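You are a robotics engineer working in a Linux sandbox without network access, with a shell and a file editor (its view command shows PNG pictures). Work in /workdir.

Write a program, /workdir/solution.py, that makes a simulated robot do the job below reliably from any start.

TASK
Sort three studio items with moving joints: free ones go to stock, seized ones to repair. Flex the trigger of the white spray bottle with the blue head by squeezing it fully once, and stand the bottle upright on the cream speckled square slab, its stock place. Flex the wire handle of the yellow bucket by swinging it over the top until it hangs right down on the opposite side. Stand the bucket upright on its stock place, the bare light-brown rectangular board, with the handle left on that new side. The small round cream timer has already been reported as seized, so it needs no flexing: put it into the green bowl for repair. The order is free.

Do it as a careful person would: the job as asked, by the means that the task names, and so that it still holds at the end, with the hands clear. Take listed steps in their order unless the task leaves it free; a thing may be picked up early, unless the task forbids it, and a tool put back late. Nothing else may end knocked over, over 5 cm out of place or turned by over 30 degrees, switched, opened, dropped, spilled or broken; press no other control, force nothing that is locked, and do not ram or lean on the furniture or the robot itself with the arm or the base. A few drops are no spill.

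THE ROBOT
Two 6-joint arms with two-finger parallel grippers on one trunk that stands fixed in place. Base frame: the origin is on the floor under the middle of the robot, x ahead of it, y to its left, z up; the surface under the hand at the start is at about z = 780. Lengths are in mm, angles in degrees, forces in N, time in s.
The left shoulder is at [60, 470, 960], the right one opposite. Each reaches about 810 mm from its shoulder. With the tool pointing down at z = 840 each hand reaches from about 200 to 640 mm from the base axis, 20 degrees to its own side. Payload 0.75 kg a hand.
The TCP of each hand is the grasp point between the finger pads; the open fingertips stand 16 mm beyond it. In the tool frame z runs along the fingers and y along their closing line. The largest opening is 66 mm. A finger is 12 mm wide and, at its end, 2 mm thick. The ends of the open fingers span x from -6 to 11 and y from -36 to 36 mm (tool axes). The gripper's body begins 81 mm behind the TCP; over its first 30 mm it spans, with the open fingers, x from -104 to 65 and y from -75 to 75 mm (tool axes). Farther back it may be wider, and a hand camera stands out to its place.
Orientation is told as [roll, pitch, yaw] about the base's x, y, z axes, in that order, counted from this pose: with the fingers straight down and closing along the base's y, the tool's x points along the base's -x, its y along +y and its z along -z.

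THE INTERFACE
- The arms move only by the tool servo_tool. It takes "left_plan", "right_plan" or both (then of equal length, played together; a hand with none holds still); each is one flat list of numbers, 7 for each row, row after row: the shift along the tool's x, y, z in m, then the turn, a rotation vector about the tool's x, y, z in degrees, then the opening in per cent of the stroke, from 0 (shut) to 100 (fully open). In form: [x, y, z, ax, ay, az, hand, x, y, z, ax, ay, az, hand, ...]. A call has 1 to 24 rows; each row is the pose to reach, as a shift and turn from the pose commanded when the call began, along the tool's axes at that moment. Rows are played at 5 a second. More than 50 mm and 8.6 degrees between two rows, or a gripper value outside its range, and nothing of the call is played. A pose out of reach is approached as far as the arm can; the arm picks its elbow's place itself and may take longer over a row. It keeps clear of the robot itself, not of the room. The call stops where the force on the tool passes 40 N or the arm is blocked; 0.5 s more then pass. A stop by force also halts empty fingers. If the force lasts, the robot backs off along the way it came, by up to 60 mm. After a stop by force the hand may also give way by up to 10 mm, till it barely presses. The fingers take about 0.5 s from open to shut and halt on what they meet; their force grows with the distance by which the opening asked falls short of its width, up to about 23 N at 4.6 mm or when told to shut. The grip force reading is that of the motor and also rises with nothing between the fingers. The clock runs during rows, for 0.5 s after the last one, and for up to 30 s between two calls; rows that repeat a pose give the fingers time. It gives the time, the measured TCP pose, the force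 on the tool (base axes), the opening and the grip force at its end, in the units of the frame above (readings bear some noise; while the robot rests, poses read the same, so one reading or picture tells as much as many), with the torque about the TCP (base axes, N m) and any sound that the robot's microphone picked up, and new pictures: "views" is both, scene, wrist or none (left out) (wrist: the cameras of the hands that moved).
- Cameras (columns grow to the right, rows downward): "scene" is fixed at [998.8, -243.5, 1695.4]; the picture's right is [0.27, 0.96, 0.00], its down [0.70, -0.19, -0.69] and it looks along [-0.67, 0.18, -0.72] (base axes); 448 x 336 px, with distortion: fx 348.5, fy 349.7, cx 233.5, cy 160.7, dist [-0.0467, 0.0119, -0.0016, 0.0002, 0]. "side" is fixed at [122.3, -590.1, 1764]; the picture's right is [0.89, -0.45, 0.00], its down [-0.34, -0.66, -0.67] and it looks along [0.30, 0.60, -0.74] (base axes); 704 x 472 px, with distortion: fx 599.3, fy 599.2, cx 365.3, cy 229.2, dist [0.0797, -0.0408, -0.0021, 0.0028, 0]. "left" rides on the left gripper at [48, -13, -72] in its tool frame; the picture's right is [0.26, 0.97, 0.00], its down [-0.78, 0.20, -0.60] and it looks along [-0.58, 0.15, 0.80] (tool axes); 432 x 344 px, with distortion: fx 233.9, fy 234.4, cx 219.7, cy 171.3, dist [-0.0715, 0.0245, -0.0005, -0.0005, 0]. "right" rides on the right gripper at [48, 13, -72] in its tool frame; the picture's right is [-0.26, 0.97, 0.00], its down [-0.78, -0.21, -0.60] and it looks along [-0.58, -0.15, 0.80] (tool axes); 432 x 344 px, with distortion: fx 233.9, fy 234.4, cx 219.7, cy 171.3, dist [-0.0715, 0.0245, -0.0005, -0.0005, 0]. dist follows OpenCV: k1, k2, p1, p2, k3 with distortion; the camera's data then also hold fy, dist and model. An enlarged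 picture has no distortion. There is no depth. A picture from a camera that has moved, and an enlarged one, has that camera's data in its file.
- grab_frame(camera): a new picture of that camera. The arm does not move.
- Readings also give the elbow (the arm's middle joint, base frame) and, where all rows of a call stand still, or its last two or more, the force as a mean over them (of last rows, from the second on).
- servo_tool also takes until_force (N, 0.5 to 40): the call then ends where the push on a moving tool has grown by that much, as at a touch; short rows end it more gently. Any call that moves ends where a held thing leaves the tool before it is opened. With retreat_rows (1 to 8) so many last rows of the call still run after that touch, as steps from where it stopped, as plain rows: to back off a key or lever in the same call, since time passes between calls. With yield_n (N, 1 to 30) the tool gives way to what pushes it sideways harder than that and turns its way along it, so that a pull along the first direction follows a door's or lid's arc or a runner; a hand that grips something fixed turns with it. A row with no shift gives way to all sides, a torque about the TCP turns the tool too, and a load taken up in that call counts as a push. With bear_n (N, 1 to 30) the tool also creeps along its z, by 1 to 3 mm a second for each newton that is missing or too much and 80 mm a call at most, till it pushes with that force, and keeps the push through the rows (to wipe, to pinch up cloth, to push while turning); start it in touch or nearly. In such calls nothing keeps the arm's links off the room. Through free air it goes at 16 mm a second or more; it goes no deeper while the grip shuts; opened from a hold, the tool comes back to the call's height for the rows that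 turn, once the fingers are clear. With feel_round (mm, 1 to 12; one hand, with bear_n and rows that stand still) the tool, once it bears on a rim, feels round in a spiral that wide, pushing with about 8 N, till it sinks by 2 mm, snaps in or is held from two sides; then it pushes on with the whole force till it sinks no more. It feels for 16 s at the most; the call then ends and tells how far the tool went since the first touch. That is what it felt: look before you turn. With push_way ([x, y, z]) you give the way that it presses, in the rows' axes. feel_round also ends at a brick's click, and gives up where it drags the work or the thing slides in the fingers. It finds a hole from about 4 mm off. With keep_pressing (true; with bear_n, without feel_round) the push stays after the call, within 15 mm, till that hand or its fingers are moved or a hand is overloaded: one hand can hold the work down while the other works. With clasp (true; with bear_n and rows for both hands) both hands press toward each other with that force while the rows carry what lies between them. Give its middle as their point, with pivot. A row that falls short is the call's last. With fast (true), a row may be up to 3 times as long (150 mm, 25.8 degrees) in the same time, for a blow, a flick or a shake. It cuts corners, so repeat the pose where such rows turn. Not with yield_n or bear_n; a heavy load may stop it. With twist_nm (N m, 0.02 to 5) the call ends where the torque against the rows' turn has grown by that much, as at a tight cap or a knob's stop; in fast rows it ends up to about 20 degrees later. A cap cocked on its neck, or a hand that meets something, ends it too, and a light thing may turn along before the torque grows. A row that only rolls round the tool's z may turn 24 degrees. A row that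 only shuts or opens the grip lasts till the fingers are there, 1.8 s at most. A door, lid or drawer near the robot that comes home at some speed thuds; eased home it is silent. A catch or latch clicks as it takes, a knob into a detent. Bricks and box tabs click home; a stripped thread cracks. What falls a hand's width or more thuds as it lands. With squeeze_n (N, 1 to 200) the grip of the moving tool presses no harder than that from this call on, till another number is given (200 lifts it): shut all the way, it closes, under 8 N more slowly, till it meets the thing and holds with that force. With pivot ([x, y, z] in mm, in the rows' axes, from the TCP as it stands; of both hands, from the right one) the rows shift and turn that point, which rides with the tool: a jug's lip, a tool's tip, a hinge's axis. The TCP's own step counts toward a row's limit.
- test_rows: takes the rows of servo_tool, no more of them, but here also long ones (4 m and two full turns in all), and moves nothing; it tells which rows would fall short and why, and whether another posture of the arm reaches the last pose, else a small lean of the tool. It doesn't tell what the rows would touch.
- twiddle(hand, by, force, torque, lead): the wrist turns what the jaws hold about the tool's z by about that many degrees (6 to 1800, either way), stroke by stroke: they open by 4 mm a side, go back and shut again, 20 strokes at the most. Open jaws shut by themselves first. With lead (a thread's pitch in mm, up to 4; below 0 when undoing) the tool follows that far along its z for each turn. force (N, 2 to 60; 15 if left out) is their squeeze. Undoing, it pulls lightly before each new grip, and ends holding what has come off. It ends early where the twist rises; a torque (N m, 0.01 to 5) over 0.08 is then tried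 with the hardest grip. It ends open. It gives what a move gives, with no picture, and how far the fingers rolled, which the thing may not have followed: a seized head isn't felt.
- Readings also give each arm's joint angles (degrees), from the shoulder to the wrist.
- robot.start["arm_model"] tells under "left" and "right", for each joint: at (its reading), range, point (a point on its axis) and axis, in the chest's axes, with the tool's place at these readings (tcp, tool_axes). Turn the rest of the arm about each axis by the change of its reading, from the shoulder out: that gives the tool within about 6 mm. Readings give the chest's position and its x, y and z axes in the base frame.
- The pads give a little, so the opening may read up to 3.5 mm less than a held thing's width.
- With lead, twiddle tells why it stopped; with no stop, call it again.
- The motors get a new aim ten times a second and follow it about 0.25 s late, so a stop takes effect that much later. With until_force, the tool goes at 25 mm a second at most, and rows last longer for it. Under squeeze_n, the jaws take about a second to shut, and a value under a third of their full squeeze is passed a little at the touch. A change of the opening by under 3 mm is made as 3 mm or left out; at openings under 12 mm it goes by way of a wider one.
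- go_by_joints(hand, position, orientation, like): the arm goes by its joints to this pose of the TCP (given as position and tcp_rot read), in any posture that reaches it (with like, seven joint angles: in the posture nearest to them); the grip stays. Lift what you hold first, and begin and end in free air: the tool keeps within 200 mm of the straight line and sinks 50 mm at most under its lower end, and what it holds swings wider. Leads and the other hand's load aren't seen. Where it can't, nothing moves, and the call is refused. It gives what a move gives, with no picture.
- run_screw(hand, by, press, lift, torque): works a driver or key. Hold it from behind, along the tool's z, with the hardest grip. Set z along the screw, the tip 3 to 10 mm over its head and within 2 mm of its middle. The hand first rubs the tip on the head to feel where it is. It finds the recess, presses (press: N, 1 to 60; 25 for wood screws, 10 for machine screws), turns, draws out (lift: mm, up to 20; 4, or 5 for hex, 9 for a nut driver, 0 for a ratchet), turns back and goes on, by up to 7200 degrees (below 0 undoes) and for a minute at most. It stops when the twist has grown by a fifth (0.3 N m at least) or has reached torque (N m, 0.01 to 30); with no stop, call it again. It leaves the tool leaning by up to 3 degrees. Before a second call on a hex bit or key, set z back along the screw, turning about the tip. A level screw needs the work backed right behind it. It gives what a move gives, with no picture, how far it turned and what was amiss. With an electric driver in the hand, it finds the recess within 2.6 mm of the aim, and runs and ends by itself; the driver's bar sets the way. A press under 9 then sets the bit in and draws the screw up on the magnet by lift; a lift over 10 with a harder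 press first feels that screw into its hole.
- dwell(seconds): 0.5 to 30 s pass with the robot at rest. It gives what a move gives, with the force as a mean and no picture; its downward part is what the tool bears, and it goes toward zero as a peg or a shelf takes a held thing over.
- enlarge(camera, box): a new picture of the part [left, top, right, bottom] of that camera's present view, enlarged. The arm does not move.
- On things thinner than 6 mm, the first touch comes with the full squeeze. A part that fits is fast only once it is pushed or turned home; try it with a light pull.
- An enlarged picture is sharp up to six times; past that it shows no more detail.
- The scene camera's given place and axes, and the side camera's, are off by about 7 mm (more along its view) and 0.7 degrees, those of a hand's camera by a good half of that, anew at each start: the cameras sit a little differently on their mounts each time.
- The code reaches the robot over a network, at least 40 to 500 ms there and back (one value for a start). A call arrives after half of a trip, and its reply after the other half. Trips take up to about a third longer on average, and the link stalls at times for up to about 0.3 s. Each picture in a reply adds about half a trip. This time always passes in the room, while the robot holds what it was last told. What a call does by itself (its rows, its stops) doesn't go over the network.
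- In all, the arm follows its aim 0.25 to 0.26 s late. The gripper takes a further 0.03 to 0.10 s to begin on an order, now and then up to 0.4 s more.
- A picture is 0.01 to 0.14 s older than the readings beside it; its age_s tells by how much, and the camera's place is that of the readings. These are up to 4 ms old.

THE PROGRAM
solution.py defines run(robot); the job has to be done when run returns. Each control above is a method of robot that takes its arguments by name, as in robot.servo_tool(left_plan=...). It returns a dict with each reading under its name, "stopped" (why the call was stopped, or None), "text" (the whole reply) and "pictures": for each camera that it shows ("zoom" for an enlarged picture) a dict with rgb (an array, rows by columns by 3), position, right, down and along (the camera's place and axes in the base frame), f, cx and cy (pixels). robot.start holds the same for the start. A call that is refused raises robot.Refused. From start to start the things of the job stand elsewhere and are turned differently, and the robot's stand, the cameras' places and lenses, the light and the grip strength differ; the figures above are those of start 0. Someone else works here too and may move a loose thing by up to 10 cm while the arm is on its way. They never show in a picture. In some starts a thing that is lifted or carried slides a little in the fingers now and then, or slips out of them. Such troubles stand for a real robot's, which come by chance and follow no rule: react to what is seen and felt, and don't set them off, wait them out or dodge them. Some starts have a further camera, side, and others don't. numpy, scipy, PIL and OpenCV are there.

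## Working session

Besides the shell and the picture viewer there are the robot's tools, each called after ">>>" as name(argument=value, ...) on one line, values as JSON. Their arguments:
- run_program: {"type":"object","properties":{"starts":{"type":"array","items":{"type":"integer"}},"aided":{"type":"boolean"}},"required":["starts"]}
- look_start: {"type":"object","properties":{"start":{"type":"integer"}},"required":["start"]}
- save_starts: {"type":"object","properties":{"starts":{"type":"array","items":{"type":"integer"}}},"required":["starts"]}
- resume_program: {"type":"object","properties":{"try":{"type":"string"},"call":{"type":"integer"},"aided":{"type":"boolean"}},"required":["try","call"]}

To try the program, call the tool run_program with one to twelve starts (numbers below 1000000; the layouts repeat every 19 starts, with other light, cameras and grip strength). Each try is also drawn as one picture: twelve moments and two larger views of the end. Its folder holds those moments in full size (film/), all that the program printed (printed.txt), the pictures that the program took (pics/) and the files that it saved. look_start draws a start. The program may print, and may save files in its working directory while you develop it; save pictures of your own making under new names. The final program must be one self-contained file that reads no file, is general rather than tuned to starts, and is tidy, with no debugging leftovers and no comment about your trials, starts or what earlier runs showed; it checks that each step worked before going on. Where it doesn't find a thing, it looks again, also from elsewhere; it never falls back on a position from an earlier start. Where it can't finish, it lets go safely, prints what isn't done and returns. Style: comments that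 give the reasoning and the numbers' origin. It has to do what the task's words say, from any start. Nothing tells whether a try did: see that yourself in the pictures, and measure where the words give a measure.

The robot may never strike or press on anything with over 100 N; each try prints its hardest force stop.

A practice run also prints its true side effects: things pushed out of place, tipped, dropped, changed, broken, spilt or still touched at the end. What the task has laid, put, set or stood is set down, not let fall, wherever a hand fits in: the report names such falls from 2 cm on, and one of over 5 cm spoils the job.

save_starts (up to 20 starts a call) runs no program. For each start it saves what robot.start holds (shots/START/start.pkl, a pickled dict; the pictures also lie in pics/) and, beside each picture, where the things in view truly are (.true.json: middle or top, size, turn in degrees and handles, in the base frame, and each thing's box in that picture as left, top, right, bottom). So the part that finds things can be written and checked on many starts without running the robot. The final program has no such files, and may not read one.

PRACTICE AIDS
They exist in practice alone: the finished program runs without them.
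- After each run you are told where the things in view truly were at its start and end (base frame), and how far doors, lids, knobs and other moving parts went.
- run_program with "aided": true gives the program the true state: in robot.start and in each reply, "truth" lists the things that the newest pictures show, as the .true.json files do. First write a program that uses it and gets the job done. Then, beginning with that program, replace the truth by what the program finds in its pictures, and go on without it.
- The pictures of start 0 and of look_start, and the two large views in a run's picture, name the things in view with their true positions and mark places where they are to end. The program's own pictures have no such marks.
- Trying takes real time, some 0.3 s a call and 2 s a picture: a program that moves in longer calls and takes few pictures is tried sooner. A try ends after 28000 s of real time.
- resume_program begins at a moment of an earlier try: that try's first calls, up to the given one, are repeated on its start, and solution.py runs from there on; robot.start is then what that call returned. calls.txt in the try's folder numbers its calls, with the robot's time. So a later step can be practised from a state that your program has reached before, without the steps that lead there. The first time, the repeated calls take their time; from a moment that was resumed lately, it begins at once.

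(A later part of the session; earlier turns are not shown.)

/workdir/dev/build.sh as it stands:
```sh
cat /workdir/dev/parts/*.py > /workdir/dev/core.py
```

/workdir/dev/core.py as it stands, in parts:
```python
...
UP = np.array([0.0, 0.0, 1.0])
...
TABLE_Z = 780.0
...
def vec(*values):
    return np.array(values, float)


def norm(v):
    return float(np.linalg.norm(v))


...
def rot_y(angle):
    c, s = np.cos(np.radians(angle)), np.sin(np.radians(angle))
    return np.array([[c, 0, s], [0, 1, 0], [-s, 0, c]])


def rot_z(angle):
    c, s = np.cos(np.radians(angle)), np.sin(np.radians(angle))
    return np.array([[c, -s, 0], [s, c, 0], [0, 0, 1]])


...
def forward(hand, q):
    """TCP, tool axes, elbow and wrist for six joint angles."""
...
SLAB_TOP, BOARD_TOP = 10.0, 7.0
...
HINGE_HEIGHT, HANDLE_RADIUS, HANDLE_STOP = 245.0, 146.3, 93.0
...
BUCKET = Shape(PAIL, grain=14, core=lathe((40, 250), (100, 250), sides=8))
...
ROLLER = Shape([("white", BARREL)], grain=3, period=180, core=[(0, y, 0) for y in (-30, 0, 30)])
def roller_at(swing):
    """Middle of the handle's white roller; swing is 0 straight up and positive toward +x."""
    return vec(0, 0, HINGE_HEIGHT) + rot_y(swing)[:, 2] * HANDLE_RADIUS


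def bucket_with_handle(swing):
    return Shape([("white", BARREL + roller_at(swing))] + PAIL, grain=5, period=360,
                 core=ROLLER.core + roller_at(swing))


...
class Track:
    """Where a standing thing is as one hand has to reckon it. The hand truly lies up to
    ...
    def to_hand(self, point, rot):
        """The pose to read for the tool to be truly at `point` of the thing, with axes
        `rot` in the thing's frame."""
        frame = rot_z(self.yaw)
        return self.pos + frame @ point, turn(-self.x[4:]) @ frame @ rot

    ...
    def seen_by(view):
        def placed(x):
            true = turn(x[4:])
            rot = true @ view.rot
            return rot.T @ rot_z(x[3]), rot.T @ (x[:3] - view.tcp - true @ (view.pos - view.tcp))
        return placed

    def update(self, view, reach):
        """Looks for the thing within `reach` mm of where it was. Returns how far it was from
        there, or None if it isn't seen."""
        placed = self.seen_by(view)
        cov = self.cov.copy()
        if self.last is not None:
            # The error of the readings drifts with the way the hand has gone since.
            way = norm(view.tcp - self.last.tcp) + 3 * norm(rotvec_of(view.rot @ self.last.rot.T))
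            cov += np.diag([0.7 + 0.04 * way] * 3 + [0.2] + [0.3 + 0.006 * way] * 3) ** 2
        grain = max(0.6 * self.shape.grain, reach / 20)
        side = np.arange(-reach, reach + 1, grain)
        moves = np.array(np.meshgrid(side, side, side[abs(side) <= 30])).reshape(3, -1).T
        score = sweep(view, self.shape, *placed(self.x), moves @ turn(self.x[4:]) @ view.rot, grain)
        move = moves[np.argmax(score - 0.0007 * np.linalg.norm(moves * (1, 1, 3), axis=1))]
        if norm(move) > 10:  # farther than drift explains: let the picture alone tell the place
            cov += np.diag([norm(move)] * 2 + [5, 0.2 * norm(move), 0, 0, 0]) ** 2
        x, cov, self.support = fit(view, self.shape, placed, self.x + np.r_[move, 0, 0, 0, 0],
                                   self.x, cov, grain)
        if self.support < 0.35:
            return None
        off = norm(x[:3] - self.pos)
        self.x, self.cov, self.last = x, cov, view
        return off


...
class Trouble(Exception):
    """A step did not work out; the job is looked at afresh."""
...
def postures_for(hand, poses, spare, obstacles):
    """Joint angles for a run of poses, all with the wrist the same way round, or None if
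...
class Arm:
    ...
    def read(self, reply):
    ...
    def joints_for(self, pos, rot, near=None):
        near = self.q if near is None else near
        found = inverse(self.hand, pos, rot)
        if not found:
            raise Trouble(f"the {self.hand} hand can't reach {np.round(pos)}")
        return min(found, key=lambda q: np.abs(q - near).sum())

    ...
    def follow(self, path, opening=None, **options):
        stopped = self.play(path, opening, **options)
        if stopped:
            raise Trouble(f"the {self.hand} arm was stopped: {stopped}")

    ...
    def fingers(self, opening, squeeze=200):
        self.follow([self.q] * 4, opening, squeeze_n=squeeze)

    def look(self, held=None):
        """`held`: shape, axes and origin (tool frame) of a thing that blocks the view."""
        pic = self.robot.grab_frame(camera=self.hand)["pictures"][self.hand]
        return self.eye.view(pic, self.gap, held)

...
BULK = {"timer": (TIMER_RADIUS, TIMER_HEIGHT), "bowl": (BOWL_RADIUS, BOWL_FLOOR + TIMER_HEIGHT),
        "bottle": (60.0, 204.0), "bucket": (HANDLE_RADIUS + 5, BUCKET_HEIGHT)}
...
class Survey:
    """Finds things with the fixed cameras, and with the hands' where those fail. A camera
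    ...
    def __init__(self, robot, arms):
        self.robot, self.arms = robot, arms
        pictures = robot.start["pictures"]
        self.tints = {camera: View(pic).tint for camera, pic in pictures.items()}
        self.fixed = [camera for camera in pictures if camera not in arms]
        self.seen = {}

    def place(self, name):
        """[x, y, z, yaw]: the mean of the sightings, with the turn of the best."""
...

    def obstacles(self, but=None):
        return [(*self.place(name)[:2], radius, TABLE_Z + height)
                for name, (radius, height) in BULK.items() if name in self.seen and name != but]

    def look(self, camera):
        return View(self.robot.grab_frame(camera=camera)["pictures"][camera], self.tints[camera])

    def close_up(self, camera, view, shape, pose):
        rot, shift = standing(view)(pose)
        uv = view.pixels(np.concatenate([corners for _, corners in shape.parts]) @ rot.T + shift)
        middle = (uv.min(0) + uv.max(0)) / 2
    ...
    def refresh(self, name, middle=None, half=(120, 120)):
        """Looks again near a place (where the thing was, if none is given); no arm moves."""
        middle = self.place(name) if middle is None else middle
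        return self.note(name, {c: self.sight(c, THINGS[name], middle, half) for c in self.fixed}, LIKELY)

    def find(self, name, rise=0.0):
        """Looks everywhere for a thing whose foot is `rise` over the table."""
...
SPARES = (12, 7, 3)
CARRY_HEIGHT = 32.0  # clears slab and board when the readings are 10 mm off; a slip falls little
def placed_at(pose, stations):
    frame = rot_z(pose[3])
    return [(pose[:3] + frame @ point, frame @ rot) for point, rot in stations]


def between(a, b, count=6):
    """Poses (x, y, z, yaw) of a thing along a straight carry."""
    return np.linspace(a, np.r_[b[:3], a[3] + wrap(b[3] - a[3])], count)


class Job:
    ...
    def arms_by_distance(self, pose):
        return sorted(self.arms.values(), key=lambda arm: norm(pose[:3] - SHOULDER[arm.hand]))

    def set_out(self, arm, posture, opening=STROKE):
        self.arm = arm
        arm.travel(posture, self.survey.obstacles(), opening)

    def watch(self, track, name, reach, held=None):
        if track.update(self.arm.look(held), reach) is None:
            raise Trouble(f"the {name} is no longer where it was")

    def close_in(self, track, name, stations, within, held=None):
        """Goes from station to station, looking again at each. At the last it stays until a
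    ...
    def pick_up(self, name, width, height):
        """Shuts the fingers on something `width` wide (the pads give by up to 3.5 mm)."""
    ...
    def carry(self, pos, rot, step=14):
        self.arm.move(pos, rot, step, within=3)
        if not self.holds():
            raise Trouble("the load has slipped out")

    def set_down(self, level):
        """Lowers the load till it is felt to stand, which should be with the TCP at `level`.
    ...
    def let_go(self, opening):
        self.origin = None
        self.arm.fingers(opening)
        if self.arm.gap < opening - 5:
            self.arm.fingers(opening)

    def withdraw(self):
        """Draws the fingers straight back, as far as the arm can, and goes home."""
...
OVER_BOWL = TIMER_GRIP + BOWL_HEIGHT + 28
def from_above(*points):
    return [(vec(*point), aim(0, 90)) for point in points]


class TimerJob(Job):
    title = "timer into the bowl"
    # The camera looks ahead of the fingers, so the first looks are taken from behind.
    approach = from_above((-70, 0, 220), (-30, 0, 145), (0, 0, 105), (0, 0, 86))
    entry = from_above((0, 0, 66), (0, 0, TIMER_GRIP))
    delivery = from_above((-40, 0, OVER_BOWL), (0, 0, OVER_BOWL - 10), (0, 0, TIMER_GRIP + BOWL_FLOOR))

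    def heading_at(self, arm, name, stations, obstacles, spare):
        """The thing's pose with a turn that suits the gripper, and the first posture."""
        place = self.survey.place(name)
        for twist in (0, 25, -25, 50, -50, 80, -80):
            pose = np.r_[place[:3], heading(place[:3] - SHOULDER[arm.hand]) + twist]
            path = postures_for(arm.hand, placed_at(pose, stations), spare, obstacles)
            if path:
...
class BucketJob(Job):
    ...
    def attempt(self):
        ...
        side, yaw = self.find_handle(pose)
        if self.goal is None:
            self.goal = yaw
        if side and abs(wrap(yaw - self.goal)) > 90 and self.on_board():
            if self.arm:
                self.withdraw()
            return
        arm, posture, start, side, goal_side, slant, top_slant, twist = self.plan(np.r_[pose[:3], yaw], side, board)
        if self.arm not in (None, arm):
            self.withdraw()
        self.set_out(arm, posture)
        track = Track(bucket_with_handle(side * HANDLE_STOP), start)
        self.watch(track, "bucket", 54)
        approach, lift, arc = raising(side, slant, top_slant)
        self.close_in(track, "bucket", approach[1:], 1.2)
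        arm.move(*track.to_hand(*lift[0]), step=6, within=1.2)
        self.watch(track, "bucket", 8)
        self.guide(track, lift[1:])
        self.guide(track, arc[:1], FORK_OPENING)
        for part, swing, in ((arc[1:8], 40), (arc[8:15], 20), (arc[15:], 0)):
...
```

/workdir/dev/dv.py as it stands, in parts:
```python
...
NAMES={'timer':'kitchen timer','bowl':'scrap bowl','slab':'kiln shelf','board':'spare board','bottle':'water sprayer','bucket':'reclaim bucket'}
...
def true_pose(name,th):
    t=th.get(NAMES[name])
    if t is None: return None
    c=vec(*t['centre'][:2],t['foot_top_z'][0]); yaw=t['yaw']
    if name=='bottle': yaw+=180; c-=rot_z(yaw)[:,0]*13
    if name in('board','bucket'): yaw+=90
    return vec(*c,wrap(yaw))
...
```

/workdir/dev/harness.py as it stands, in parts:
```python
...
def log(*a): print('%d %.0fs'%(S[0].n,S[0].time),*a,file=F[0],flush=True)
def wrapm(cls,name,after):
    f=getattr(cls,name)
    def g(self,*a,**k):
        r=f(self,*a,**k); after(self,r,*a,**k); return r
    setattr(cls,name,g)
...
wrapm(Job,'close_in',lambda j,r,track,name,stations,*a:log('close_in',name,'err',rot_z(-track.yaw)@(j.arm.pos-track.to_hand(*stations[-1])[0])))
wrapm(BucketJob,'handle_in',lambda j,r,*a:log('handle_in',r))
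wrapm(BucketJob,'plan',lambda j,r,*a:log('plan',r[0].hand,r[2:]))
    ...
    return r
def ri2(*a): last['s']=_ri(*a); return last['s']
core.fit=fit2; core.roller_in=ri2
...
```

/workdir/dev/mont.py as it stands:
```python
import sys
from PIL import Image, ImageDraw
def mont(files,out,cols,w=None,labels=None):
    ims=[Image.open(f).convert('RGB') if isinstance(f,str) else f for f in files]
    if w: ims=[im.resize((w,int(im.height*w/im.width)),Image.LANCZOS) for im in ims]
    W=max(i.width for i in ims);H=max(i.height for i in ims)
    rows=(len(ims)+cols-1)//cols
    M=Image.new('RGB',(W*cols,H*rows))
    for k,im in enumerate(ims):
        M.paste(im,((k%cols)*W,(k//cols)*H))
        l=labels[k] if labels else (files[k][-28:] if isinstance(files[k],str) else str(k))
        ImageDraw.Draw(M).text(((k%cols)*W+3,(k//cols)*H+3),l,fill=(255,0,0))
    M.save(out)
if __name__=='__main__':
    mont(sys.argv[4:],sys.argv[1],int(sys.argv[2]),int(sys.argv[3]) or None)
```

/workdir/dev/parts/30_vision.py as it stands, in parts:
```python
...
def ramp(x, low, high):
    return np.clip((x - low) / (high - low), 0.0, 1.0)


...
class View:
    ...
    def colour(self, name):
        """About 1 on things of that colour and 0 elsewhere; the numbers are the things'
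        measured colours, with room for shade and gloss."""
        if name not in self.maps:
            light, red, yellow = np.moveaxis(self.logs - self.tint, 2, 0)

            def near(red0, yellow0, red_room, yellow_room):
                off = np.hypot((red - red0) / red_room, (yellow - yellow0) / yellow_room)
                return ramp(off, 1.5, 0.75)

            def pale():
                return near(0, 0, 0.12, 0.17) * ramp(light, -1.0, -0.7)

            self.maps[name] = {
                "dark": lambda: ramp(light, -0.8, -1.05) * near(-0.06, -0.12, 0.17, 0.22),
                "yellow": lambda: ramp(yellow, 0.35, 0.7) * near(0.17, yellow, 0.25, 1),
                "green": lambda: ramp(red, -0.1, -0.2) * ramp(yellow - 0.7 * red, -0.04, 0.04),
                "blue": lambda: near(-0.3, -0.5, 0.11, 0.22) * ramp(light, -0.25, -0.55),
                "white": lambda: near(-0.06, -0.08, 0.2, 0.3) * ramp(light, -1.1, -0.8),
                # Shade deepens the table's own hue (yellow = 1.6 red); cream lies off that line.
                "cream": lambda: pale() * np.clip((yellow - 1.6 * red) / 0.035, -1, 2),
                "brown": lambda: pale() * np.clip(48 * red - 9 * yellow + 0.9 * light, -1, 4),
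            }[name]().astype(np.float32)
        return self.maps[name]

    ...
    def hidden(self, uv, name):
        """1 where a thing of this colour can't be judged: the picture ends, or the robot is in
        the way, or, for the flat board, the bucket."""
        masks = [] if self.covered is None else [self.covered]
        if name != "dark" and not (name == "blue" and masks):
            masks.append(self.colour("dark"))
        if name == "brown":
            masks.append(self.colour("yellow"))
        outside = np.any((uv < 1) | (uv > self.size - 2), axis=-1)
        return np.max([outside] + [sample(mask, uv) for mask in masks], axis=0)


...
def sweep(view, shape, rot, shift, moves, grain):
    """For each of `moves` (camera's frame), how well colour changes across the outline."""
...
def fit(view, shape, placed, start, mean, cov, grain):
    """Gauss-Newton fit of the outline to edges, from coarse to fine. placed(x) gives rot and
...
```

View /workdir/dev/m.png

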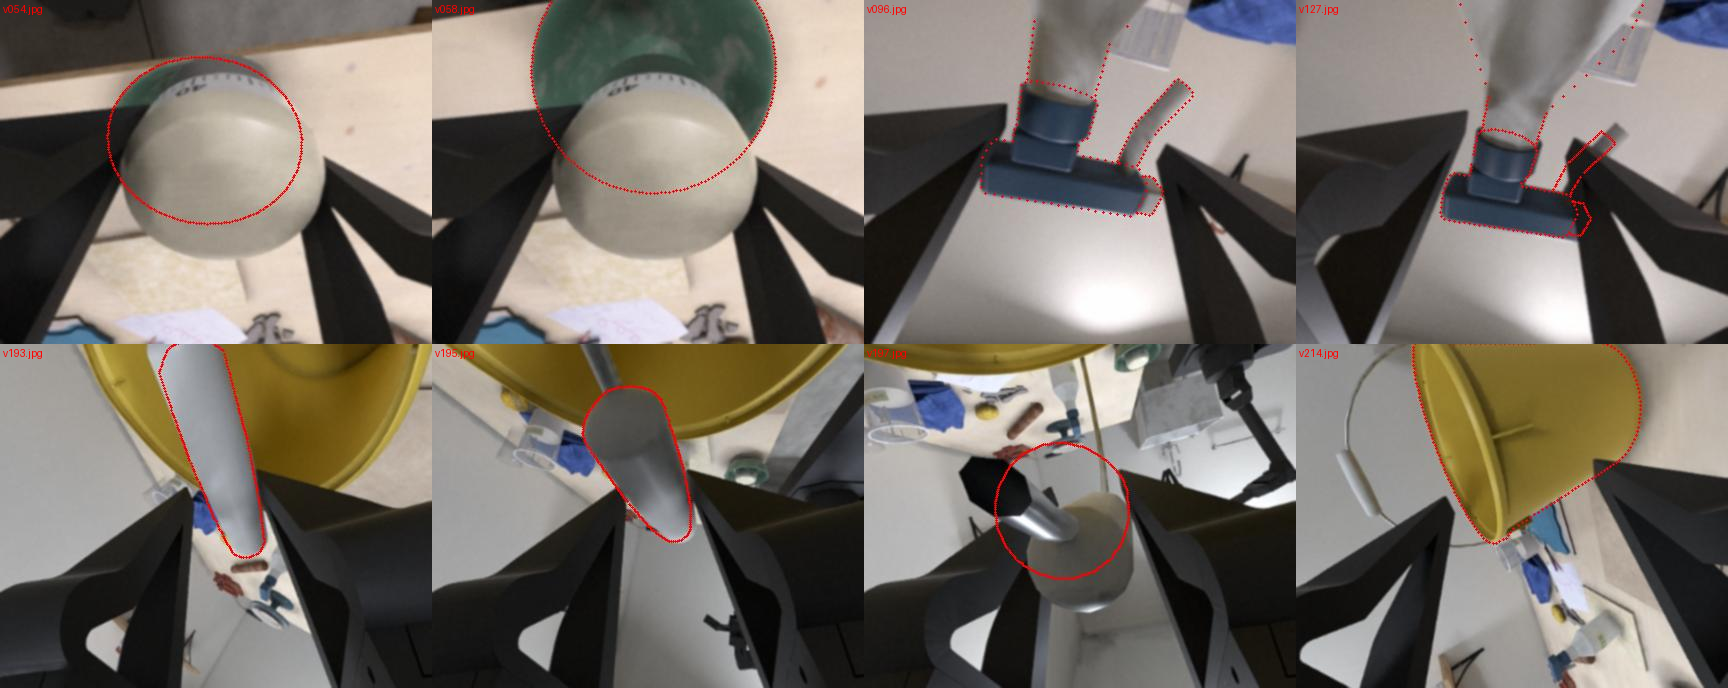

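```bash
cd /workdir/dev; cat > ed.py <<'E'
def sub(f,a,b):
    f='/workdir/dev/parts/'+f if '/' not in f else f
    s=open(f).read(); assert s.count(a)==1,(f,a,s.count(a)); open(f,'w').write(s.replace(a,b))
def cut(f,a,b,new):
    "replace from the start of a up to the start of b"
    f='/workdir/dev/parts/'+f if '/' not in f else f
    s=open(f).read(); assert s.count(a)==1,(f,a,s.count(a)); i=s.index(a); j=s.index(b,i+1) if b else len(s); open(f,'w').write(s[:i]+new+s[j:])
E
python3 - <<'E'
from ed import *
sub('30_vision.py','''ramp(light, -1.1, -0.8),''','''ramp(light, -1.4, -1.0),''')
sub('30_vision.py','''not (name == "blue" and masks)''','''not (masks and name in ("blue", "white"))''')
sub('40_track.py','''        if norm(move) > 10:  # farther than drift explains: let the picture alone tell the place
            cov += np.diag([norm(move)] * 2 + [5, 0.2 * norm(move), 0, 0, 0]) ** 2''','''        if norm(move) > 10:  # farther than drift explains: let the picture alone tell the place
            turned = 0 if self.last is None else 0.2 * norm(move)
            cov += np.diag([norm(move)] * 2 + [5, turned, 0, 0, 0]) ** 2''')
sub('72_timer.py','from_above((-40, 0, OVER_BOWL),','from_above((12, 0, OVER_BOWL),')
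sub('60_survey.py','''        self.seen = {}
''','''        self.seen = {}
        self.raised = None  # the bucket's turn, while its handle may be standing up
''')
cut('60_survey.py','    def obstacles(','    def look(','''    def obstacles(self, but=None):
        found = [(*self.place(name)[:2], radius, TABLE_Z + height)
                 for name, (radius, height) in BULK.items() if name in self.seen and name != but]
        if self.raised is not None and but != "bucket":
            for y in (-110, -55, 0, 55, 110):
                x, y, z = rot_z(self.raised) @ (0, y, np.sqrt(160**2 - y**2)) + self.place("bucket")[:3]
                found.append((x, y, 30, z + HINGE_HEIGHT))
        return found

''')
E
cat > parts/76_bucket.py <<'E'
# ----------------------------------------------------------------------------------------
# The bucket: its handle is raised in the loose fork of the fingers, pinched at the top for
# the carry, and let down on the other side once the bucket stands on the board
# ----------------------------------------------------------------------------------------

ROLLER_WIDTH, FORK_OPENING = 18.0, 30.0  # the width reads less behind the fingertips
FORK_DEPTH = 14.0  # how far the fingertips reach past the roller's axis
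# Leaning along the roller gives the arm reach; more than this brings the camera to the wire.
TOP_SLANT = 46.0


def fork(swing, tilt, slant, depth=FORK_DEPTH, along=0.0, ahead=0.0):
    """A station with a finger on either side of the roller. The fingers point at the hinge,
    as for a swing of `tilt`, but lean by `slant` along the roller. `along` shifts them along
    it and `ahead` the way it swings. The middle of a pad lies 4 mm off the TCP."""
    tangent, axis, radial = rot_y(tilt).T
    cos, sin = np.cos(np.radians(slant)), np.sin(np.radians(slant))
    z = sin * axis - cos * radial
    rot = np.stack([np.cross(z, tangent), -tangent, z], 1)
    return roller_at(swing) + along * axis + ahead * tangent + rot @ (-4.15, 0, depth / cos - 16), rot


def lookout(side, slant):
    """A station that shows the roller against the bucket's yellow, hanging at `side`
    (-1 or 1) or standing up (0)."""
    return fork(side * HANDLE_STOP, side * 60, slant, -125 * np.cos(np.radians(slant)))


def entering(side, slant):
    """Stations that get the roller between the open fingers: those to look from, and the rest."""
    if not side:
        return [fork(0, 0, slant, depth) for depth in (-55, -25, -12)], [fork(0, 0, slant)]
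    # A hanging handle is too near the wall for the fork. One fingertip lifts it past the rim,
    # toward the roller's end, where the wall curves away and leaves 5 mm more room.
    stop, level, end = side * HANDLE_STOP, side * 90, -28 * np.sign(slant)
    looks = [fork(stop, level, slant, depth, end, -15 * side) for depth in (-58, -25, -14, -1)]
    lift = [fork(side * s, level, slant, -1, end, -23 * side) for s in np.linspace(91, 72, 11)]
    return looks, lift + [fork(side * 68, side * 80, slant, FORK_DEPTH, end / 2, -23 * side),
                          fork(side * 60, side * 65, slant, FORK_DEPTH, 0, -5 * side)]


def raising(side, slant, tilt):
    """Rows of (swing, tilt, slant) up to the top."""
    return np.linspace((side * 60, side * 65, slant), (0, tilt, TOP_SLANT), 19)[1:]


def lowering(side, tilt):
    """Rows of (swing, tilt, slant) down to where the lower finger nears the rim."""
    return np.linspace((0, tilt, TOP_SLANT), (side * 65, side * 58, TOP_SLANT), 19)[1:]


def leaving(side):
    """The lower finger sinks on while it slides out from under the roller."""
    return [fork(side * swing, side * tilt, TOP_SLANT, depth)
            for swing, tilt, depth in np.linspace((66, 59, 12), (78, 66, -30), 10)]


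def roller_in(view, rot, shift, moves, grain):
    """(score, move): the best of `moves`, in the roller's own frame."""
    score = sweep(view, ROLLER, rot, shift, moves @ rot.T, grain)
    return score.max(), moves[np.argmax(score)]


class BucketJob(Job):
    title = "bucket handle swung over and bucket on the board"
    # The bucket's turn is told so that its handle started on side -1 and is to end on side 1.
    yaw, side = None, -1

    def attempt(self):
        if not self.survey.refresh("board") and self.yaw is None:
            self.survey.find("board")
        self.survey.find("bucket")
        if norm(self.survey.way("bucket", "board")) < 60:
            self.survey.find("bucket", BOARD_TOP)
        swing = self.find_handle()
        if self.side != 1 or not self.on_board():
            self.swing_over(swing, *self.plan())
            if self.find_handle() != HANDLE_STOP:
                raise Trouble("the handle does not hang on its new side")
        self.withdraw()
        self.survey.refresh("bucket")
        self.survey.refresh("board")
        if not self.on_board():
            raise Trouble("the bucket is not in the middle of the board")

    def on_board(self, slack=0.0):
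        """Its foot is 102 mm in radius; the board reaches 120 and 140 mm from its middle."""
        off = self.survey.way("bucket", "board") @ rot_z(self.survey.place("board")[3])
        return abs(off[0]) < 15 + slack and abs(off[1]) < 24 + slack

    def find_handle(self):
        """Looks where the handle is likeliest, then elsewhere. Returns its swing."""
        if self.yaw is None:
            for yaw in (0, 80, -80, 180):
                if self.look_for_handle(-1, yaw, 60) is not None:
                    return -HANDLE_STOP
        else:
            for side in sorted((0, 1, -1), key=lambda side: side != self.side):
                swing = self.look_for_handle(side, self.yaw, 24)
                if swing is not None:
                    return swing
        raise Trouble("the bucket's handle is not to be seen")

    def look_for_handle(self, side, yaw, spread):
        """The handle's swing, if it is at `side` of a bucket turned within `spread` of `yaw`."""
        place = self.survey.place("bucket")[:3]
        for slant, arm, sign in itertools.product((-15, -35, 15, 35, 50) if side else (5, 25),
                                                  self.arms_by_distance(place), (1, -1)):
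            pose = placed_at(np.r_[place, yaw + 90 - 90 * sign], [lookout(sign * side, slant)])
            path = postures_for(arm.hand, pose, SPARES[1], self.survey.obstacles())
            if path:
                break
        else:
            return None
        self.set_out(arm, path[0])
        track, view = Track(BUCKET, np.r_[place, yaw]), arm.look()
        if track.update(view, 60) is None:
            raise Trouble("the bucket is no longer where it was")
        found, moves = [], np.mgrid[-8:9:4, 0:1, -8:9:4].reshape(3, -1).T.astype(float)
        for twist, swing in itertools.product(np.arange(-spread, spread + 1, 3),
                                              [side * HANDLE_STOP] if side else (-8, -4, 0, 4, 8)):
            rot, shift = Track.seen_by(view)(np.r_[track.pos, yaw + twist, track.x[4:]])
            score, _ = roller_in(view, rot, shift + rot @ roller_at(swing), moves, 4)
            found.append((score, yaw + twist, swing))
        score, yaw, swing = max(found)
        if score < 0.62:
            return None
        self.yaw, self.side = yaw, side
        self.survey.raised = None if side else yaw
        return swing

    def plan(self):
        """An arm and the fork's leans. With sign -1 all stations are taken in the bucket's
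        frame turned half round. The board's far side is at the end of the arm's reach, so
        the bucket may be turned a little on the way."""
        place, obstacles = self.survey.place("bucket")[:3], self.survey.obstacles(but="bucket")
        goal = self.survey.place("board")[:3] + BOARD_TOP * UP
        for spare, arm, sign, slant, tilt in itertools.product(
                SPARES, self.arms_by_distance(place), (1, -1),
                (-15, -35, 15, 35, 50) if self.side else (5, 25), (-35, 35)):
            side, start = sign * self.side, np.r_[place, self.yaw + 90 - 90 * sign]
            looks, lift = entering(side, slant)
            top = [fork(0, tilt, TOP_SLANT)]
            poses = placed_at(start, [lookout(side, slant)] + looks + lift[::3]
                              + [fork(*row) for row in raising(side, slant, tilt)[::3]] + top)
            if not postures_for(arm.hand, poses, spare, obstacles):
                continue
            down = top + [fork(*row) for row in lowering(sign, tilt)[::3]] + leaving(sign)[::3]
            for twist in (0, -15, 15, -25, 25, -35, 35, -45, 45):
                end = np.r_[goal, start[3] + twist]
                way = [placed_at(p + (0, 0, CARRY_HEIGHT, 0), top)[0] for p in between(start, end)]
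                path = postures_for(arm.hand, poses + way + placed_at(end, down), spare, obstacles)
                if path:
                    return arm, path[0], start, sign, slant, tilt, twist
        raise Trouble("no arm can take the bucket to the board")

    def swing_over(self, swing, arm, posture, start, sign, slant, tilt, twist):
        side = sign * self.side
        self.set_out(arm, posture)
        track = Track(bucket_with_handle(sign * swing), start)
        self.watch(track, "bucket", 54)
        looks, lift = entering(side, slant)
        self.close_in(track, "bucket", looks[:-1], 1.2)
        arm.move(*track.to_hand(*looks[-1]), step=6, within=1.2)
        self.watch(track, "bucket", 8)
        self.side = 0
        self.yaw = self.survey.raised = track.yaw + 90 - 90 * sign
        self.guide(track, lift)
        arm.fingers(FORK_OPENING)
        self.turn_handle(track, raising(side, slant, tilt))
        for _ in range(4):
            self.carry_to_board(track, fork(0, tilt, TOP_SLANT), twist)
            twist = 0
            if self.on_board(slack=-4):
                break
        self.turn_handle(track, lowering(sign, tilt))
        self.guide(track, leaving(sign))
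        self.side = 1
        arm.move(arm.pos - 40 * arm.rot[:, 2], arm.rot)

    def guide(self, track, stations):
        path = [self.arm.q]
        for station in stations:
            goal = self.arm.joints_for(*track.to_hand(*station), path[-1])
            way = norm(forward(self.arm.hand, goal)[0] - forward(self.arm.hand, path[-1])[0])
            path += list(np.linspace(path[-1], goal, int(way / 9) + 2)[1:])
        self.arm.follow(path[1:])

    def turn_handle(self, track, rows):
        for part in np.split(rows, 3):
            self.guide(track, [fork(*row) for row in part])
            self.centre(track, part[-1][0])

    def centre(self, track, swing):
        """Corrects the track by where the roller is seen; not along its swing, though, for
        there it goes with the fingers."""
        view = self.arm.look()
        rot, shift = Track.seen_by(view)(track.x)
        rot, shift = rot @ rot_y(swing), shift + rot @ roller_at(swing)
        moves = np.mgrid[-14:15:1.6, -24:25:3, -12:13:1.6].reshape(3, -1).T
        score, move = roller_in(view, rot, shift, moves, 1.3)
        move, _, support = fit(view, ROLLER, lambda x: (rot, shift + rot @ x), move, np.zeros(3),
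                               np.diag([8, 12, 8]) ** 2, 1.5)
        if score + support > 1.0:
            track.x[:3] += rot_z(track.yaw) @ rot_y(swing) @ (move * (0, 1, 1))

    def carry_to_board(self, track, top, twist):
        arm, survey = self.arm, self.survey
        way = survey.way("bucket", "board")
        rise = BOARD_TOP if norm(way) > 100 else 0.0
        arm.move(*track.to_hand(*top), step=6, within=2)
        self.pick_up("handle", ROLLER_WIDTH, CARRY_HEIGHT - BOARD_TOP + rise)
        track.x[:4] += np.r_[way + rise * UP, twist]
        pos, rot = track.to_hand(*top)
        self.carry(np.r_[pos[:2], arm.pos[2]], rot, step=11)
        self.yaw = survey.raised = self.yaw + twist
        self.set_down(pos[2])
        self.let_go(FORK_OPENING)
        self.centre(track, 0)
        if not survey.refresh("bucket", survey.place("board") + (0, 0, BOARD_TOP, 0)):
            raise Trouble("the bucket is not seen near the board")


E
python3 - <<'E'
from ed import *
sub('70_job.py','''        self.arm = arm
        arm.travel''','''        if self.arm not in (None, arm):
            self.withdraw()
        self.arm = arm
        arm.travel''')
sub('/workdir/dev/harness.py',"wrapm(BucketJob,'handle_in',lambda j,r,*a:log('handle_in',r))","wrapm(BucketJob,'look_for_handle',lambda j,r,*a:log('look_for_handle',a,r,j.yaw,'best %.2f'%last.pop('m',0)))")
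sub('/workdir/dev/harness.py',"last['s']=_ri(*a); return","last['s']=_ri(*a); last['m']=max(last.get('m',0),last['s'][0]*(a[-1]==4)); return")
E
sh build.sh; cat > t_plan.py <<'E'
from dv import *
import core,sys
class A:
    def __init__(s,h): s.hand=h
arms={h:A(h) for h in('left','right')}
def survey(th,moved=None,d=(0,0,0,0)):
    s=Survey.__new__(Survey); s.raised=None; s.seen={n:{'c':true_pose(n,th)+(d if n==moved else 0)} for n in NAMES}; s.find=lambda n,r=0:s.place(n); return s
last=[0]; _p=core.postures_for
def pf(h,p,spare,o): last[0]=spare; return _p(h,p,spare,o)
core.postures_for=pf
def bucket(s,side=-1):
    s.seen['bottle']={'c':s.place('slab')}; s.seen.pop('timer'); j=BucketJob(arms,s); j.yaw=s.place('bucket')[3]; j.side=side
    try: r=j.plan(); return (r[0].hand[0],*r[3:],'sp',last[0])
    except Trouble: return None
if __name__=='__main__':
  for i in (0,1,2,4,7,11):
    _,th=start(i); t=time.time()
    print(i,[bucket(survey(th),side) for side in(-1,0,1)],'%.1fs'%(time.time()-t))
    print('   moved',[bucket(survey(th,'bucket',vec(*d,0,0))) for d in((100,0),(-70,0),(0,100),(0,-100),(-70,-70))])
    print('   board',[bucket(survey(th,'board',vec(*d,0,0))) for d in((100,0),(0,100),(70,70))])
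E
python3 t_plan.py
```

```text
0 [('r', 1, -15, -35, -35, 'sp', 7), None, None] 0.2s
   moved [('r', 1, -15, -35, -35, 'sp', 7), ('r', 1, -15, -35, -35, 'sp', 7), ('r', 1, -15, -35, -35, 'sp', 7), ('r', 1, -15, -35, -35, 'sp', 7), ('r', 1, -15, -35, -35, 'sp', 7)]
   board [None, None, None]
1 [('r', 1, -15, -35, -25, 'sp', 12), None, None] 0.1s
   moved [('r', 1, -15, -35, -25, 'sp', 12), ('r', 1, -15, -35, -25, 'sp', 7), ('r', 1, -15, -35, -25, 'sp', 12), ('r', 1, -15, -35, -25, 'sp', 7), ('r', 1, -35, -35, -25, 'sp', 3)]
   board [('r', 1, -15, -35, -45, 'sp', 12), ('r', 1, -15, -35, -35, 'sp', 12), ('r', 1, -15, -35, -35, 'sp', 7)]
2 [('r', 1, -15, -35, -25, 'sp', 12), None, None] 0.1s
   moved [('r', 1, -15, -35, -25, 'sp', 12), ('r', 1, -15, -35, -25, 'sp', 7), ('r', 1, -15, -35, -25, 'sp', 12), ('r', 1, -15, -35, -25, 'sp', 12), ('r', 1, -15, -35, -25, 'sp', 7)]
   board [None, None, None]
4 [('r', 1, -15, -35, -35, 'sp', 12), None, None] 0.1s
   moved [('r', 1, -15, -35, -35, 'sp', 12), ('r', 1, -15, -35, -35, 'sp', 12), ('r', 1, -15, -35, -35, 'sp', 12), ('r', 1, -15, -35, -35, 'sp', 12), ('r', 1, -15, -35, -25, 'sp', 7)]
   board [None, None, None]
7 [('r', 1, -15, -35, -35, 'sp', 12), None, None] 0.1s
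   moved [None, ('r', 1, -15, -35, -35, 'sp', 12), ('r', 1, -15, -35, -35, 'sp', 12), ('r', 1, -35, -35, -35, 'sp', 12), ('r', 1, -35, -35, -35, 'sp', 12)]
   board [None, None, None]
11 [('r', 1, -15, 35, -35, 'sp', 7), None, None] 0.2s
   moved [('r', 1, -15, -35, -25, 'sp', 3), ('r', 1, -15, 35, -35, 'sp', 7), ('r', 1, -15, -35, -25, 'sp', 3), ('r', 1, -15, -35, -25, 'sp', 3), ('r', 1, -15, 35, -35, 'sp', 7)]
   board [None, None, None]
```

```bash
cd /workdir/dev; python3 - <<'E'
from ed import *
f='76_bucket.py'
cut(f,'def lookout(','    # A hanging handle is too near','''def lookout(side, face, slant):
    """A station that shows the roller against the bucket's yellow. The handle hangs at `side`
    (-1 or 1) or stands up (0); `face` is the side from which the hand comes."""
    return fork(side * HANDLE_STOP, face * 60, slant, -125 * np.cos(np.radians(slant)))


def entering(side, face, slant):
    """Stations that get the roller between the open fingers: those to look from, and the rest."""
    if not side:
        return ([fork(0, face * 65, slant, depth) for depth in (-58, -25, -14, -1)],
                [fork(0, face * 65, slant)])
''')
sub(f,'''def raising(side, slant, tilt):''','''def raising(side, face, slant, tilt):''')
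sub(f,'''(side * 60, side * 65, slant), (0, tilt''','''(side * 60, face * 65, slant), (0, tilt''')
sub(f,'''TOP_SLANT = 46.0
''','''TOP_SLANT = 46.0
SLANTS = (-15, -35, 15, 35, 50)  # at the start; the first gives the camera its best view
''')
cut(f,'''        for slant, arm, sign in itertools.product((-15''','''            path = postures_for(arm.hand, pose, SPARES[1]''','''        for slant, arm, sign, face in itertools.product(
                SLANTS, self.arms_by_distance(place), (1, -1), [side] if side else (-1, 1)):
            station = lookout(sign * side, sign * face, slant)
            pose = placed_at(np.r_[place, yaw + 90 - 90 * sign], [station])
''')
cut(f,'''                SPARES, self.arms_by_distance(place), (1, -1),''','''            if not postures_for(arm.hand, poses, spare''','''                SPARES, self.arms_by_distance(place), (1, -1), SLANTS, (-35, 35)):
            side, start = sign * self.side, np.r_[place, self.yaw + 90 - 90 * sign]
            face = side or np.sign(tilt)
            looks, lift = entering(side, face, slant)
            top = [fork(0, tilt, TOP_SLANT)]
            poses = placed_at(start, [lookout(side, face, slant)] + looks + lift[::3]
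                              + [fork(*row) for row in raising(side, face, slant, tilt)[::3]] + top)
''')
sub(f,'''        side = sign * self.side
''','''        side = sign * self.side
        face = side or np.sign(tilt)
''')
sub(f,'''        looks, lift = entering(side, slant)
        self.close_in''','''        looks, lift = entering(side, face, slant)
        self.close_in''')
sub(f,'track, raising(side, slant, tilt))','track, raising(side, face, slant, tilt))')
E
sh build.sh; python3 t_plan.py | grep -v '^  '
```

```text
0 [('r', 1, -15, -35, -35, 'sp', 7), ('r', 1, -15, -35, -35, 'sp', 7), None] 0.2s
1 [('r', 1, -15, -35, -25, 'sp', 12), ('r', 1, -15, -35, -25, 'sp', 12), None] 0.1s
2 [('r', 1, -15, -35, -25, 'sp', 12), ('r', 1, -15, -35, -25, 'sp', 12), None] 0.1s
4 [('r', 1, -15, -35, -35, 'sp', 12), ('r', 1, -15, -35, -35, 'sp', 12), None] 0.1s
7 [('r', 1, -15, -35, -35, 'sp', 12), ('r', 1, -15, -35, -35, 'sp', 12), None] 0.1s
11 [('r', 1, -15, 35, -35, 'sp', 7), ('r', 1, -15, -35, -25, 'sp', 3), None] 0.3s
```

>>> run_program(starts=[0], aided=true)

```text
start 0: the program ran to its end; ended at 357 s after 327 calls; force stops 0; side effects: none; picture: runs/019_start0/film.png
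truly, at the start (base frame, mm): kitchen timer middle [304.0, 220.0, 797.0], turned 9.0 degrees; scrap bowl middle [324.0, 389.0, 806.0], turned 92.0 degrees; reclaim bucket handle middle [347.0, -240.0, 1018.0], turned to 93.0 degrees (shut 93.0, open -93.0); trigger of the water sprayer middle [570.0, 92.0, 939.0], turned to -0.0 degrees (shut 0.0, open 22.0); water sprayer middle [570.0, 63.0, 882.0], turned -90.0 degrees; kiln shelf middle [531.0, 311.0, 785.0], turned -85.0 degrees; reclaim bucket middle [480.0, -240.0, 912.0], turned -90.0 degrees; spare board middle [400.0, 20.0, 783.0], turned -90.0 degrees; dial middle [304.0, 220.0, 828.0], turned to 0.0 degrees (shut 0.0, open 355.0)
truly, at the end (base frame, mm): kitchen timer middle [328.0, 386.0, 804.0], turned 39.0 degrees; scrap bowl middle [325.0, 388.0, 806.0], turned 92.0 degrees; reclaim bucket handle middle [517.0, -48.0, 1025.0], turned to -93.0 degrees (shut 93.0, open -93.0); trigger of the water sprayer middle [530.0, 345.0, 949.0], turned to -0.0 degrees (shut 0.0, open 22.0); water sprayer middle [531.0, 315.0, 892.0], turned -88.0 degrees; kiln shelf middle [531.0, 311.0, 785.0], turned -85.0 degrees; reclaim bucket middle [406.0, 25.0, 919.0], turned -123.0 degrees; spare board middle [400.0, 20.0, 783.0], turned -90.0 degrees; dial middle [328.0, 386.0, 835.0], turned to 0.0 degrees (shut 0.0, open 355.0)
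truly, parts that move: reclaim bucket handle turns from 93 (shut) to -93 (open) degrees: 93 at the start, -93 to 93 on the way, -93 at the end; trigger of the water sprayer turns from 0 (shut) to 22 (open) degrees: -0 at the start, -0 to 22 on the way, -0 at the end; dial turns from 0 (shut) to 355 (open) degrees: 0 at the start, 0 to 0 on the way, 0 at the end
done: timer into the bowl
done: spray bottle flexed and on the slab
bucket handle swung over and bucket on the board: the bucket is no longer where it was; looking again
bucket handle swung over and bucket on the board: the bucket is no longer where it was; looking again
bucket handle swung over and bucket on the board: the bucket is no longer where it was; looking again
bucket handle swung over and bucket on the board: the bucket is no longer where it was; looking again
bucket handle swung over and bucket on the board: the bucket is no longer where it was; looking again
bucket handle swung over and bucket on the board: the bucket is no longer where it was; looking again
NOT done: bucket handle swung over and bucket on the board
```

```bash
cd /workdir/runs/019_start0; sed -n '/done: spray/,$p' log.txt | cut -c1-150 | head -64; python3 ../../dev/mont.py ../../dev/m.png 5 380 $(ls v*.jpg | awk -F'[v.]' '$2>190' | head -10)
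```

```text
151 168s PRINT done: spray bottle flexed and on the slab
153 168s   sight scene board 0.75 [389.7  14.4 781.3  -0.1] err [-10.3  -5.6]
155 168s   sight side board 0.74 [393.4  14.6 781.3  -0.2] err [-6.6 -5.4]
157 168s   sight scene bucket 0.86 [ 469.2 -245.8  780.6   -3. ] err [-10.8  -5.8]
159 168s   sight side bucket 0.76 [ 477.1 -246.3  780.1  -10.3] err [-2.9 -6.3]
160 186s travel right p [ 210.4 -206.5 1083.4] q [ 93.  -6. 112. -56.  99.  15.] gap 66.0 grip 0.1 F [ 1.3 -0.6  5.2]
161 186s   track bucket off 27.8 [ 482.5 -220.3  785.    -1.2    1.8    0.8    0.4] sup 0.74
161 186s look_for_handle (-1, 0, 60) -93.0 3 best 0.99
161 186s plan right (array([ 473.2, -246.1,  780.3,    3. ]), 1, -15, -35, -35)
162 188s travel right p [ 207.6 -219.2 1082.6] q [ 94. -10. 117. -57.  98.  15.] gap 66.0 grip 0.1 F [-1.6 12.7  0.4]
163 188s   track bucket+h off 19.7 [ 480.  -228.4  785.7    2.6    1.2    0.8   -0.3] sup 0.76
166 192s   track bucket+h off 3.7 [ 478.5 -226.   783.4    1.5    1.9    0.7   -0.1] sup 0.62
168 194s   track bucket+h off 0.7 [ 478.7 -226.7  783.6    1.6    2.1    0.7   -0.1] sup 0.60
172 198s   track bucket+h off 0.6 [ 479.2 -226.5  783.4    1.8    2.2    0.8   -0.1] sup 0.59
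172 198s close_in bucket err [-1.   0.1  0.2]
175 201s   track bucket+h off 0.1 [ 479.2 -226.5  783.5    1.8    2.2    0.8   -0.1] sup 0.60
177 207s fingers right (30.0,) {} p [ 353.4 -225.5 1106.3] q [ 68.  -6. 112. -69.  78.   3.] gap 30.1 grip 0.8 F [-0.5  1.  -6.1]
178 207s   TRUE bucket [ 479. -243.  912.  -88.    0.]
178 207s   TRUE handle [60.7]
180 210s   TRUE handle [43.2]
180 210s   roller score 0.69 [-7.6 -9.  -2.4] -> [-7.1 -9.4 -2.9] sup 0.55
182 213s   TRUE handle [20.3]
182 213s   roller score 0.64 [-2.8 -6.  -0.8] -> [-1.6 -5.2 -3.1] sup 0.64
184 216s   TRUE handle [-1.7]
184 216s   roller score 0.54 [ 0.4  0.  -4. ] -> [ 0.8  1.  -3.7] sup 0.67
186 219s fingers right (0,) {} p [ 482.8 -235.4 1166. ] q [  15.    0.   85.   43.   60. -104.] gap 17.4 grip 22.9 F [ 3.9  1.9 -0.3]
195 237s STOP stopped in row 13 (right hand): the force on the tool changed by as much as was asked; the commanded pose now 
195 237s set_down level 1173.0 p [ 402.    20.4 1181.7] q [ 65.  21.  55. -37.  59.  -2.] gap 17.1 grip 22.8 F [ -4.9 -12.6 -10.3]
196 238s fingers right (30.0,) {} p [ 402.    20.4 1182. ] q [ 65.  21.  55. -37.  59.  -2.] gap 30.1 grip 0.0 F [-4.4 -9.7 -6. ]
197 238s   TRUE bucket [ 406.   26.  919. -123.    0.]
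198 238s   roller score 0.57 [3.6 3.  5.6] -> [5.8 8.4 5.4] sup 0.72
200 238s   sight scene bucket 0.83 [396.8  20.2 788.5  -9.2] err [-9.2 -5.8]
203 238s   sight side bucket 0.66 [401.2  19.1 788.6   4. ] err [-4.8 -6.9]
205 244s   TRUE handle [-24.8]
205 244s   roller score 0.64 [ 6.8 -3.  -2.4] -> [ 9.1  0.8 -3.5] sup 0.78
207 248s   TRUE handle [-47.1]
207 248s   roller score 0.60 [10.   0.  -2.4] -> [11.2  0.9 -3.3] sup 0.73
209 252s   TRUE handle [-67.8]
209 252s   roller score 0.69 [10.  3. -4.] -> [ 8.3 -0.6 -2.3] sup 0.63
212 258s travel right p [ 531.7 -193.8 1073.5] q [ 10.  28.  73.  73.  80. -32.] gap 66.0 grip 0.0 F [21.4  3.9  0.1]
213 258s   TRUE handle [-93.]
213 258s   track bucket off None [399.   19.6 788.6 -33.2   0.    0.    0. ] sup 0.21
213 258s PRINT bucket handle swung over and bucket on the board: the bucket is no longer where it was; looking again
214 260s fingers right (66.0,) {} p [ 531.5 -194.  1073.7] q [ 10.  28.  73.  73.  80. -32.] gap 66.0 grip 0.0 F [18.   3.2  0.9]
217 266s travel right p [ 301.6 -469.8 1156.1] q [ -0. -19.  91.   0. 108.  -0.] gap 66.0 grip 0.0 F [10.6  0.5  8.6]
221 266s   sight scene board 0.36 [ 386.9 -135.3  781.6   -2. ] err [ -13.1 -155.3]
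225 266s   sight side board 0.61 [377.8  14.  781.5  -0.3] err [-22.2  -6. ]
227 266s   sight scene bucket 0.74 [392.3  21.2 780.6   7.2] err [-13.7  -3.8]
229 266s   sight side bucket 0.83 [403.8  23.9 781.   14.4] err [-2.2 -1.1]
231 266s   sight scene bucket 0.80 [395.5  19.9 787.7  -0.2] err [-10.5  -5.1]
233 266s   sight side bucket 0.88 [401.8  19.1 787.5  -2.8] err [-4.2 -5.9]
234 276s travel right p [ 531.8 -195.6 1077.5] q [ 10.  28.  73.  72.  79. -32.] gap 66.0 grip 0.1 F [-16.4  -4.5  -1.2]
235 276s   track bucket off None [398.7  19.5 787.6 -33.2   0.    0.    0. ] sup 0.18
235 276s PRINT bucket handle swung over and bucket on the board: the bucket is no longer where it was; looking again
236 278s fingers right (66.0,) {} p [ 532.1 -195.1 1077.8] q [ 10.  28.  72.  72.  79. -32.] gap 66.0 grip 0.2 F [-15.1  -3.4  -1.4]
239 284s travel right p [ 301.8 -468.9 1156.8] q [  0. -19.  91.   0. 108.   0.] gap 66.0 grip 0.1 F [11.   0.4  7.7]
243 284s   sight scene board 0.37 [ 387.6 -115.1  781.8   -1.9] err [ -12.4 -135.1]
247 284s   sight side board 0.65 [377.8  13.8 781.6  -0.4] err [-22.2  -6.2]
249 284s   sight scene bucket 0.73 [392.2  21.3 780.7  16.6] err [-13.8  -3.7]
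251 284s   sight side bucket 0.84 [403.7  23.8 781.    9.6] err [-2.3 -1.2]
253 284s   sight scene bucket 0.80 [395.6  20.  787.7   1.1] err [-10.4  -5. ]
255 284s   sight side bucket 0.87 [401.6  19.1 787.5  -0.2] err [-4.4 -5.9]
256 294s travel right p [ 526.7 -196.  1075.6] q [ 10.  27.  74.  72.  79. -32.] gap 66.0 grip 0.0 F [-17.3  -3.7  -1.7]
257 294s   track bucket off None [398.6  19.5 787.6 -33.2   0.    0.    0. ] sup 0.24
```

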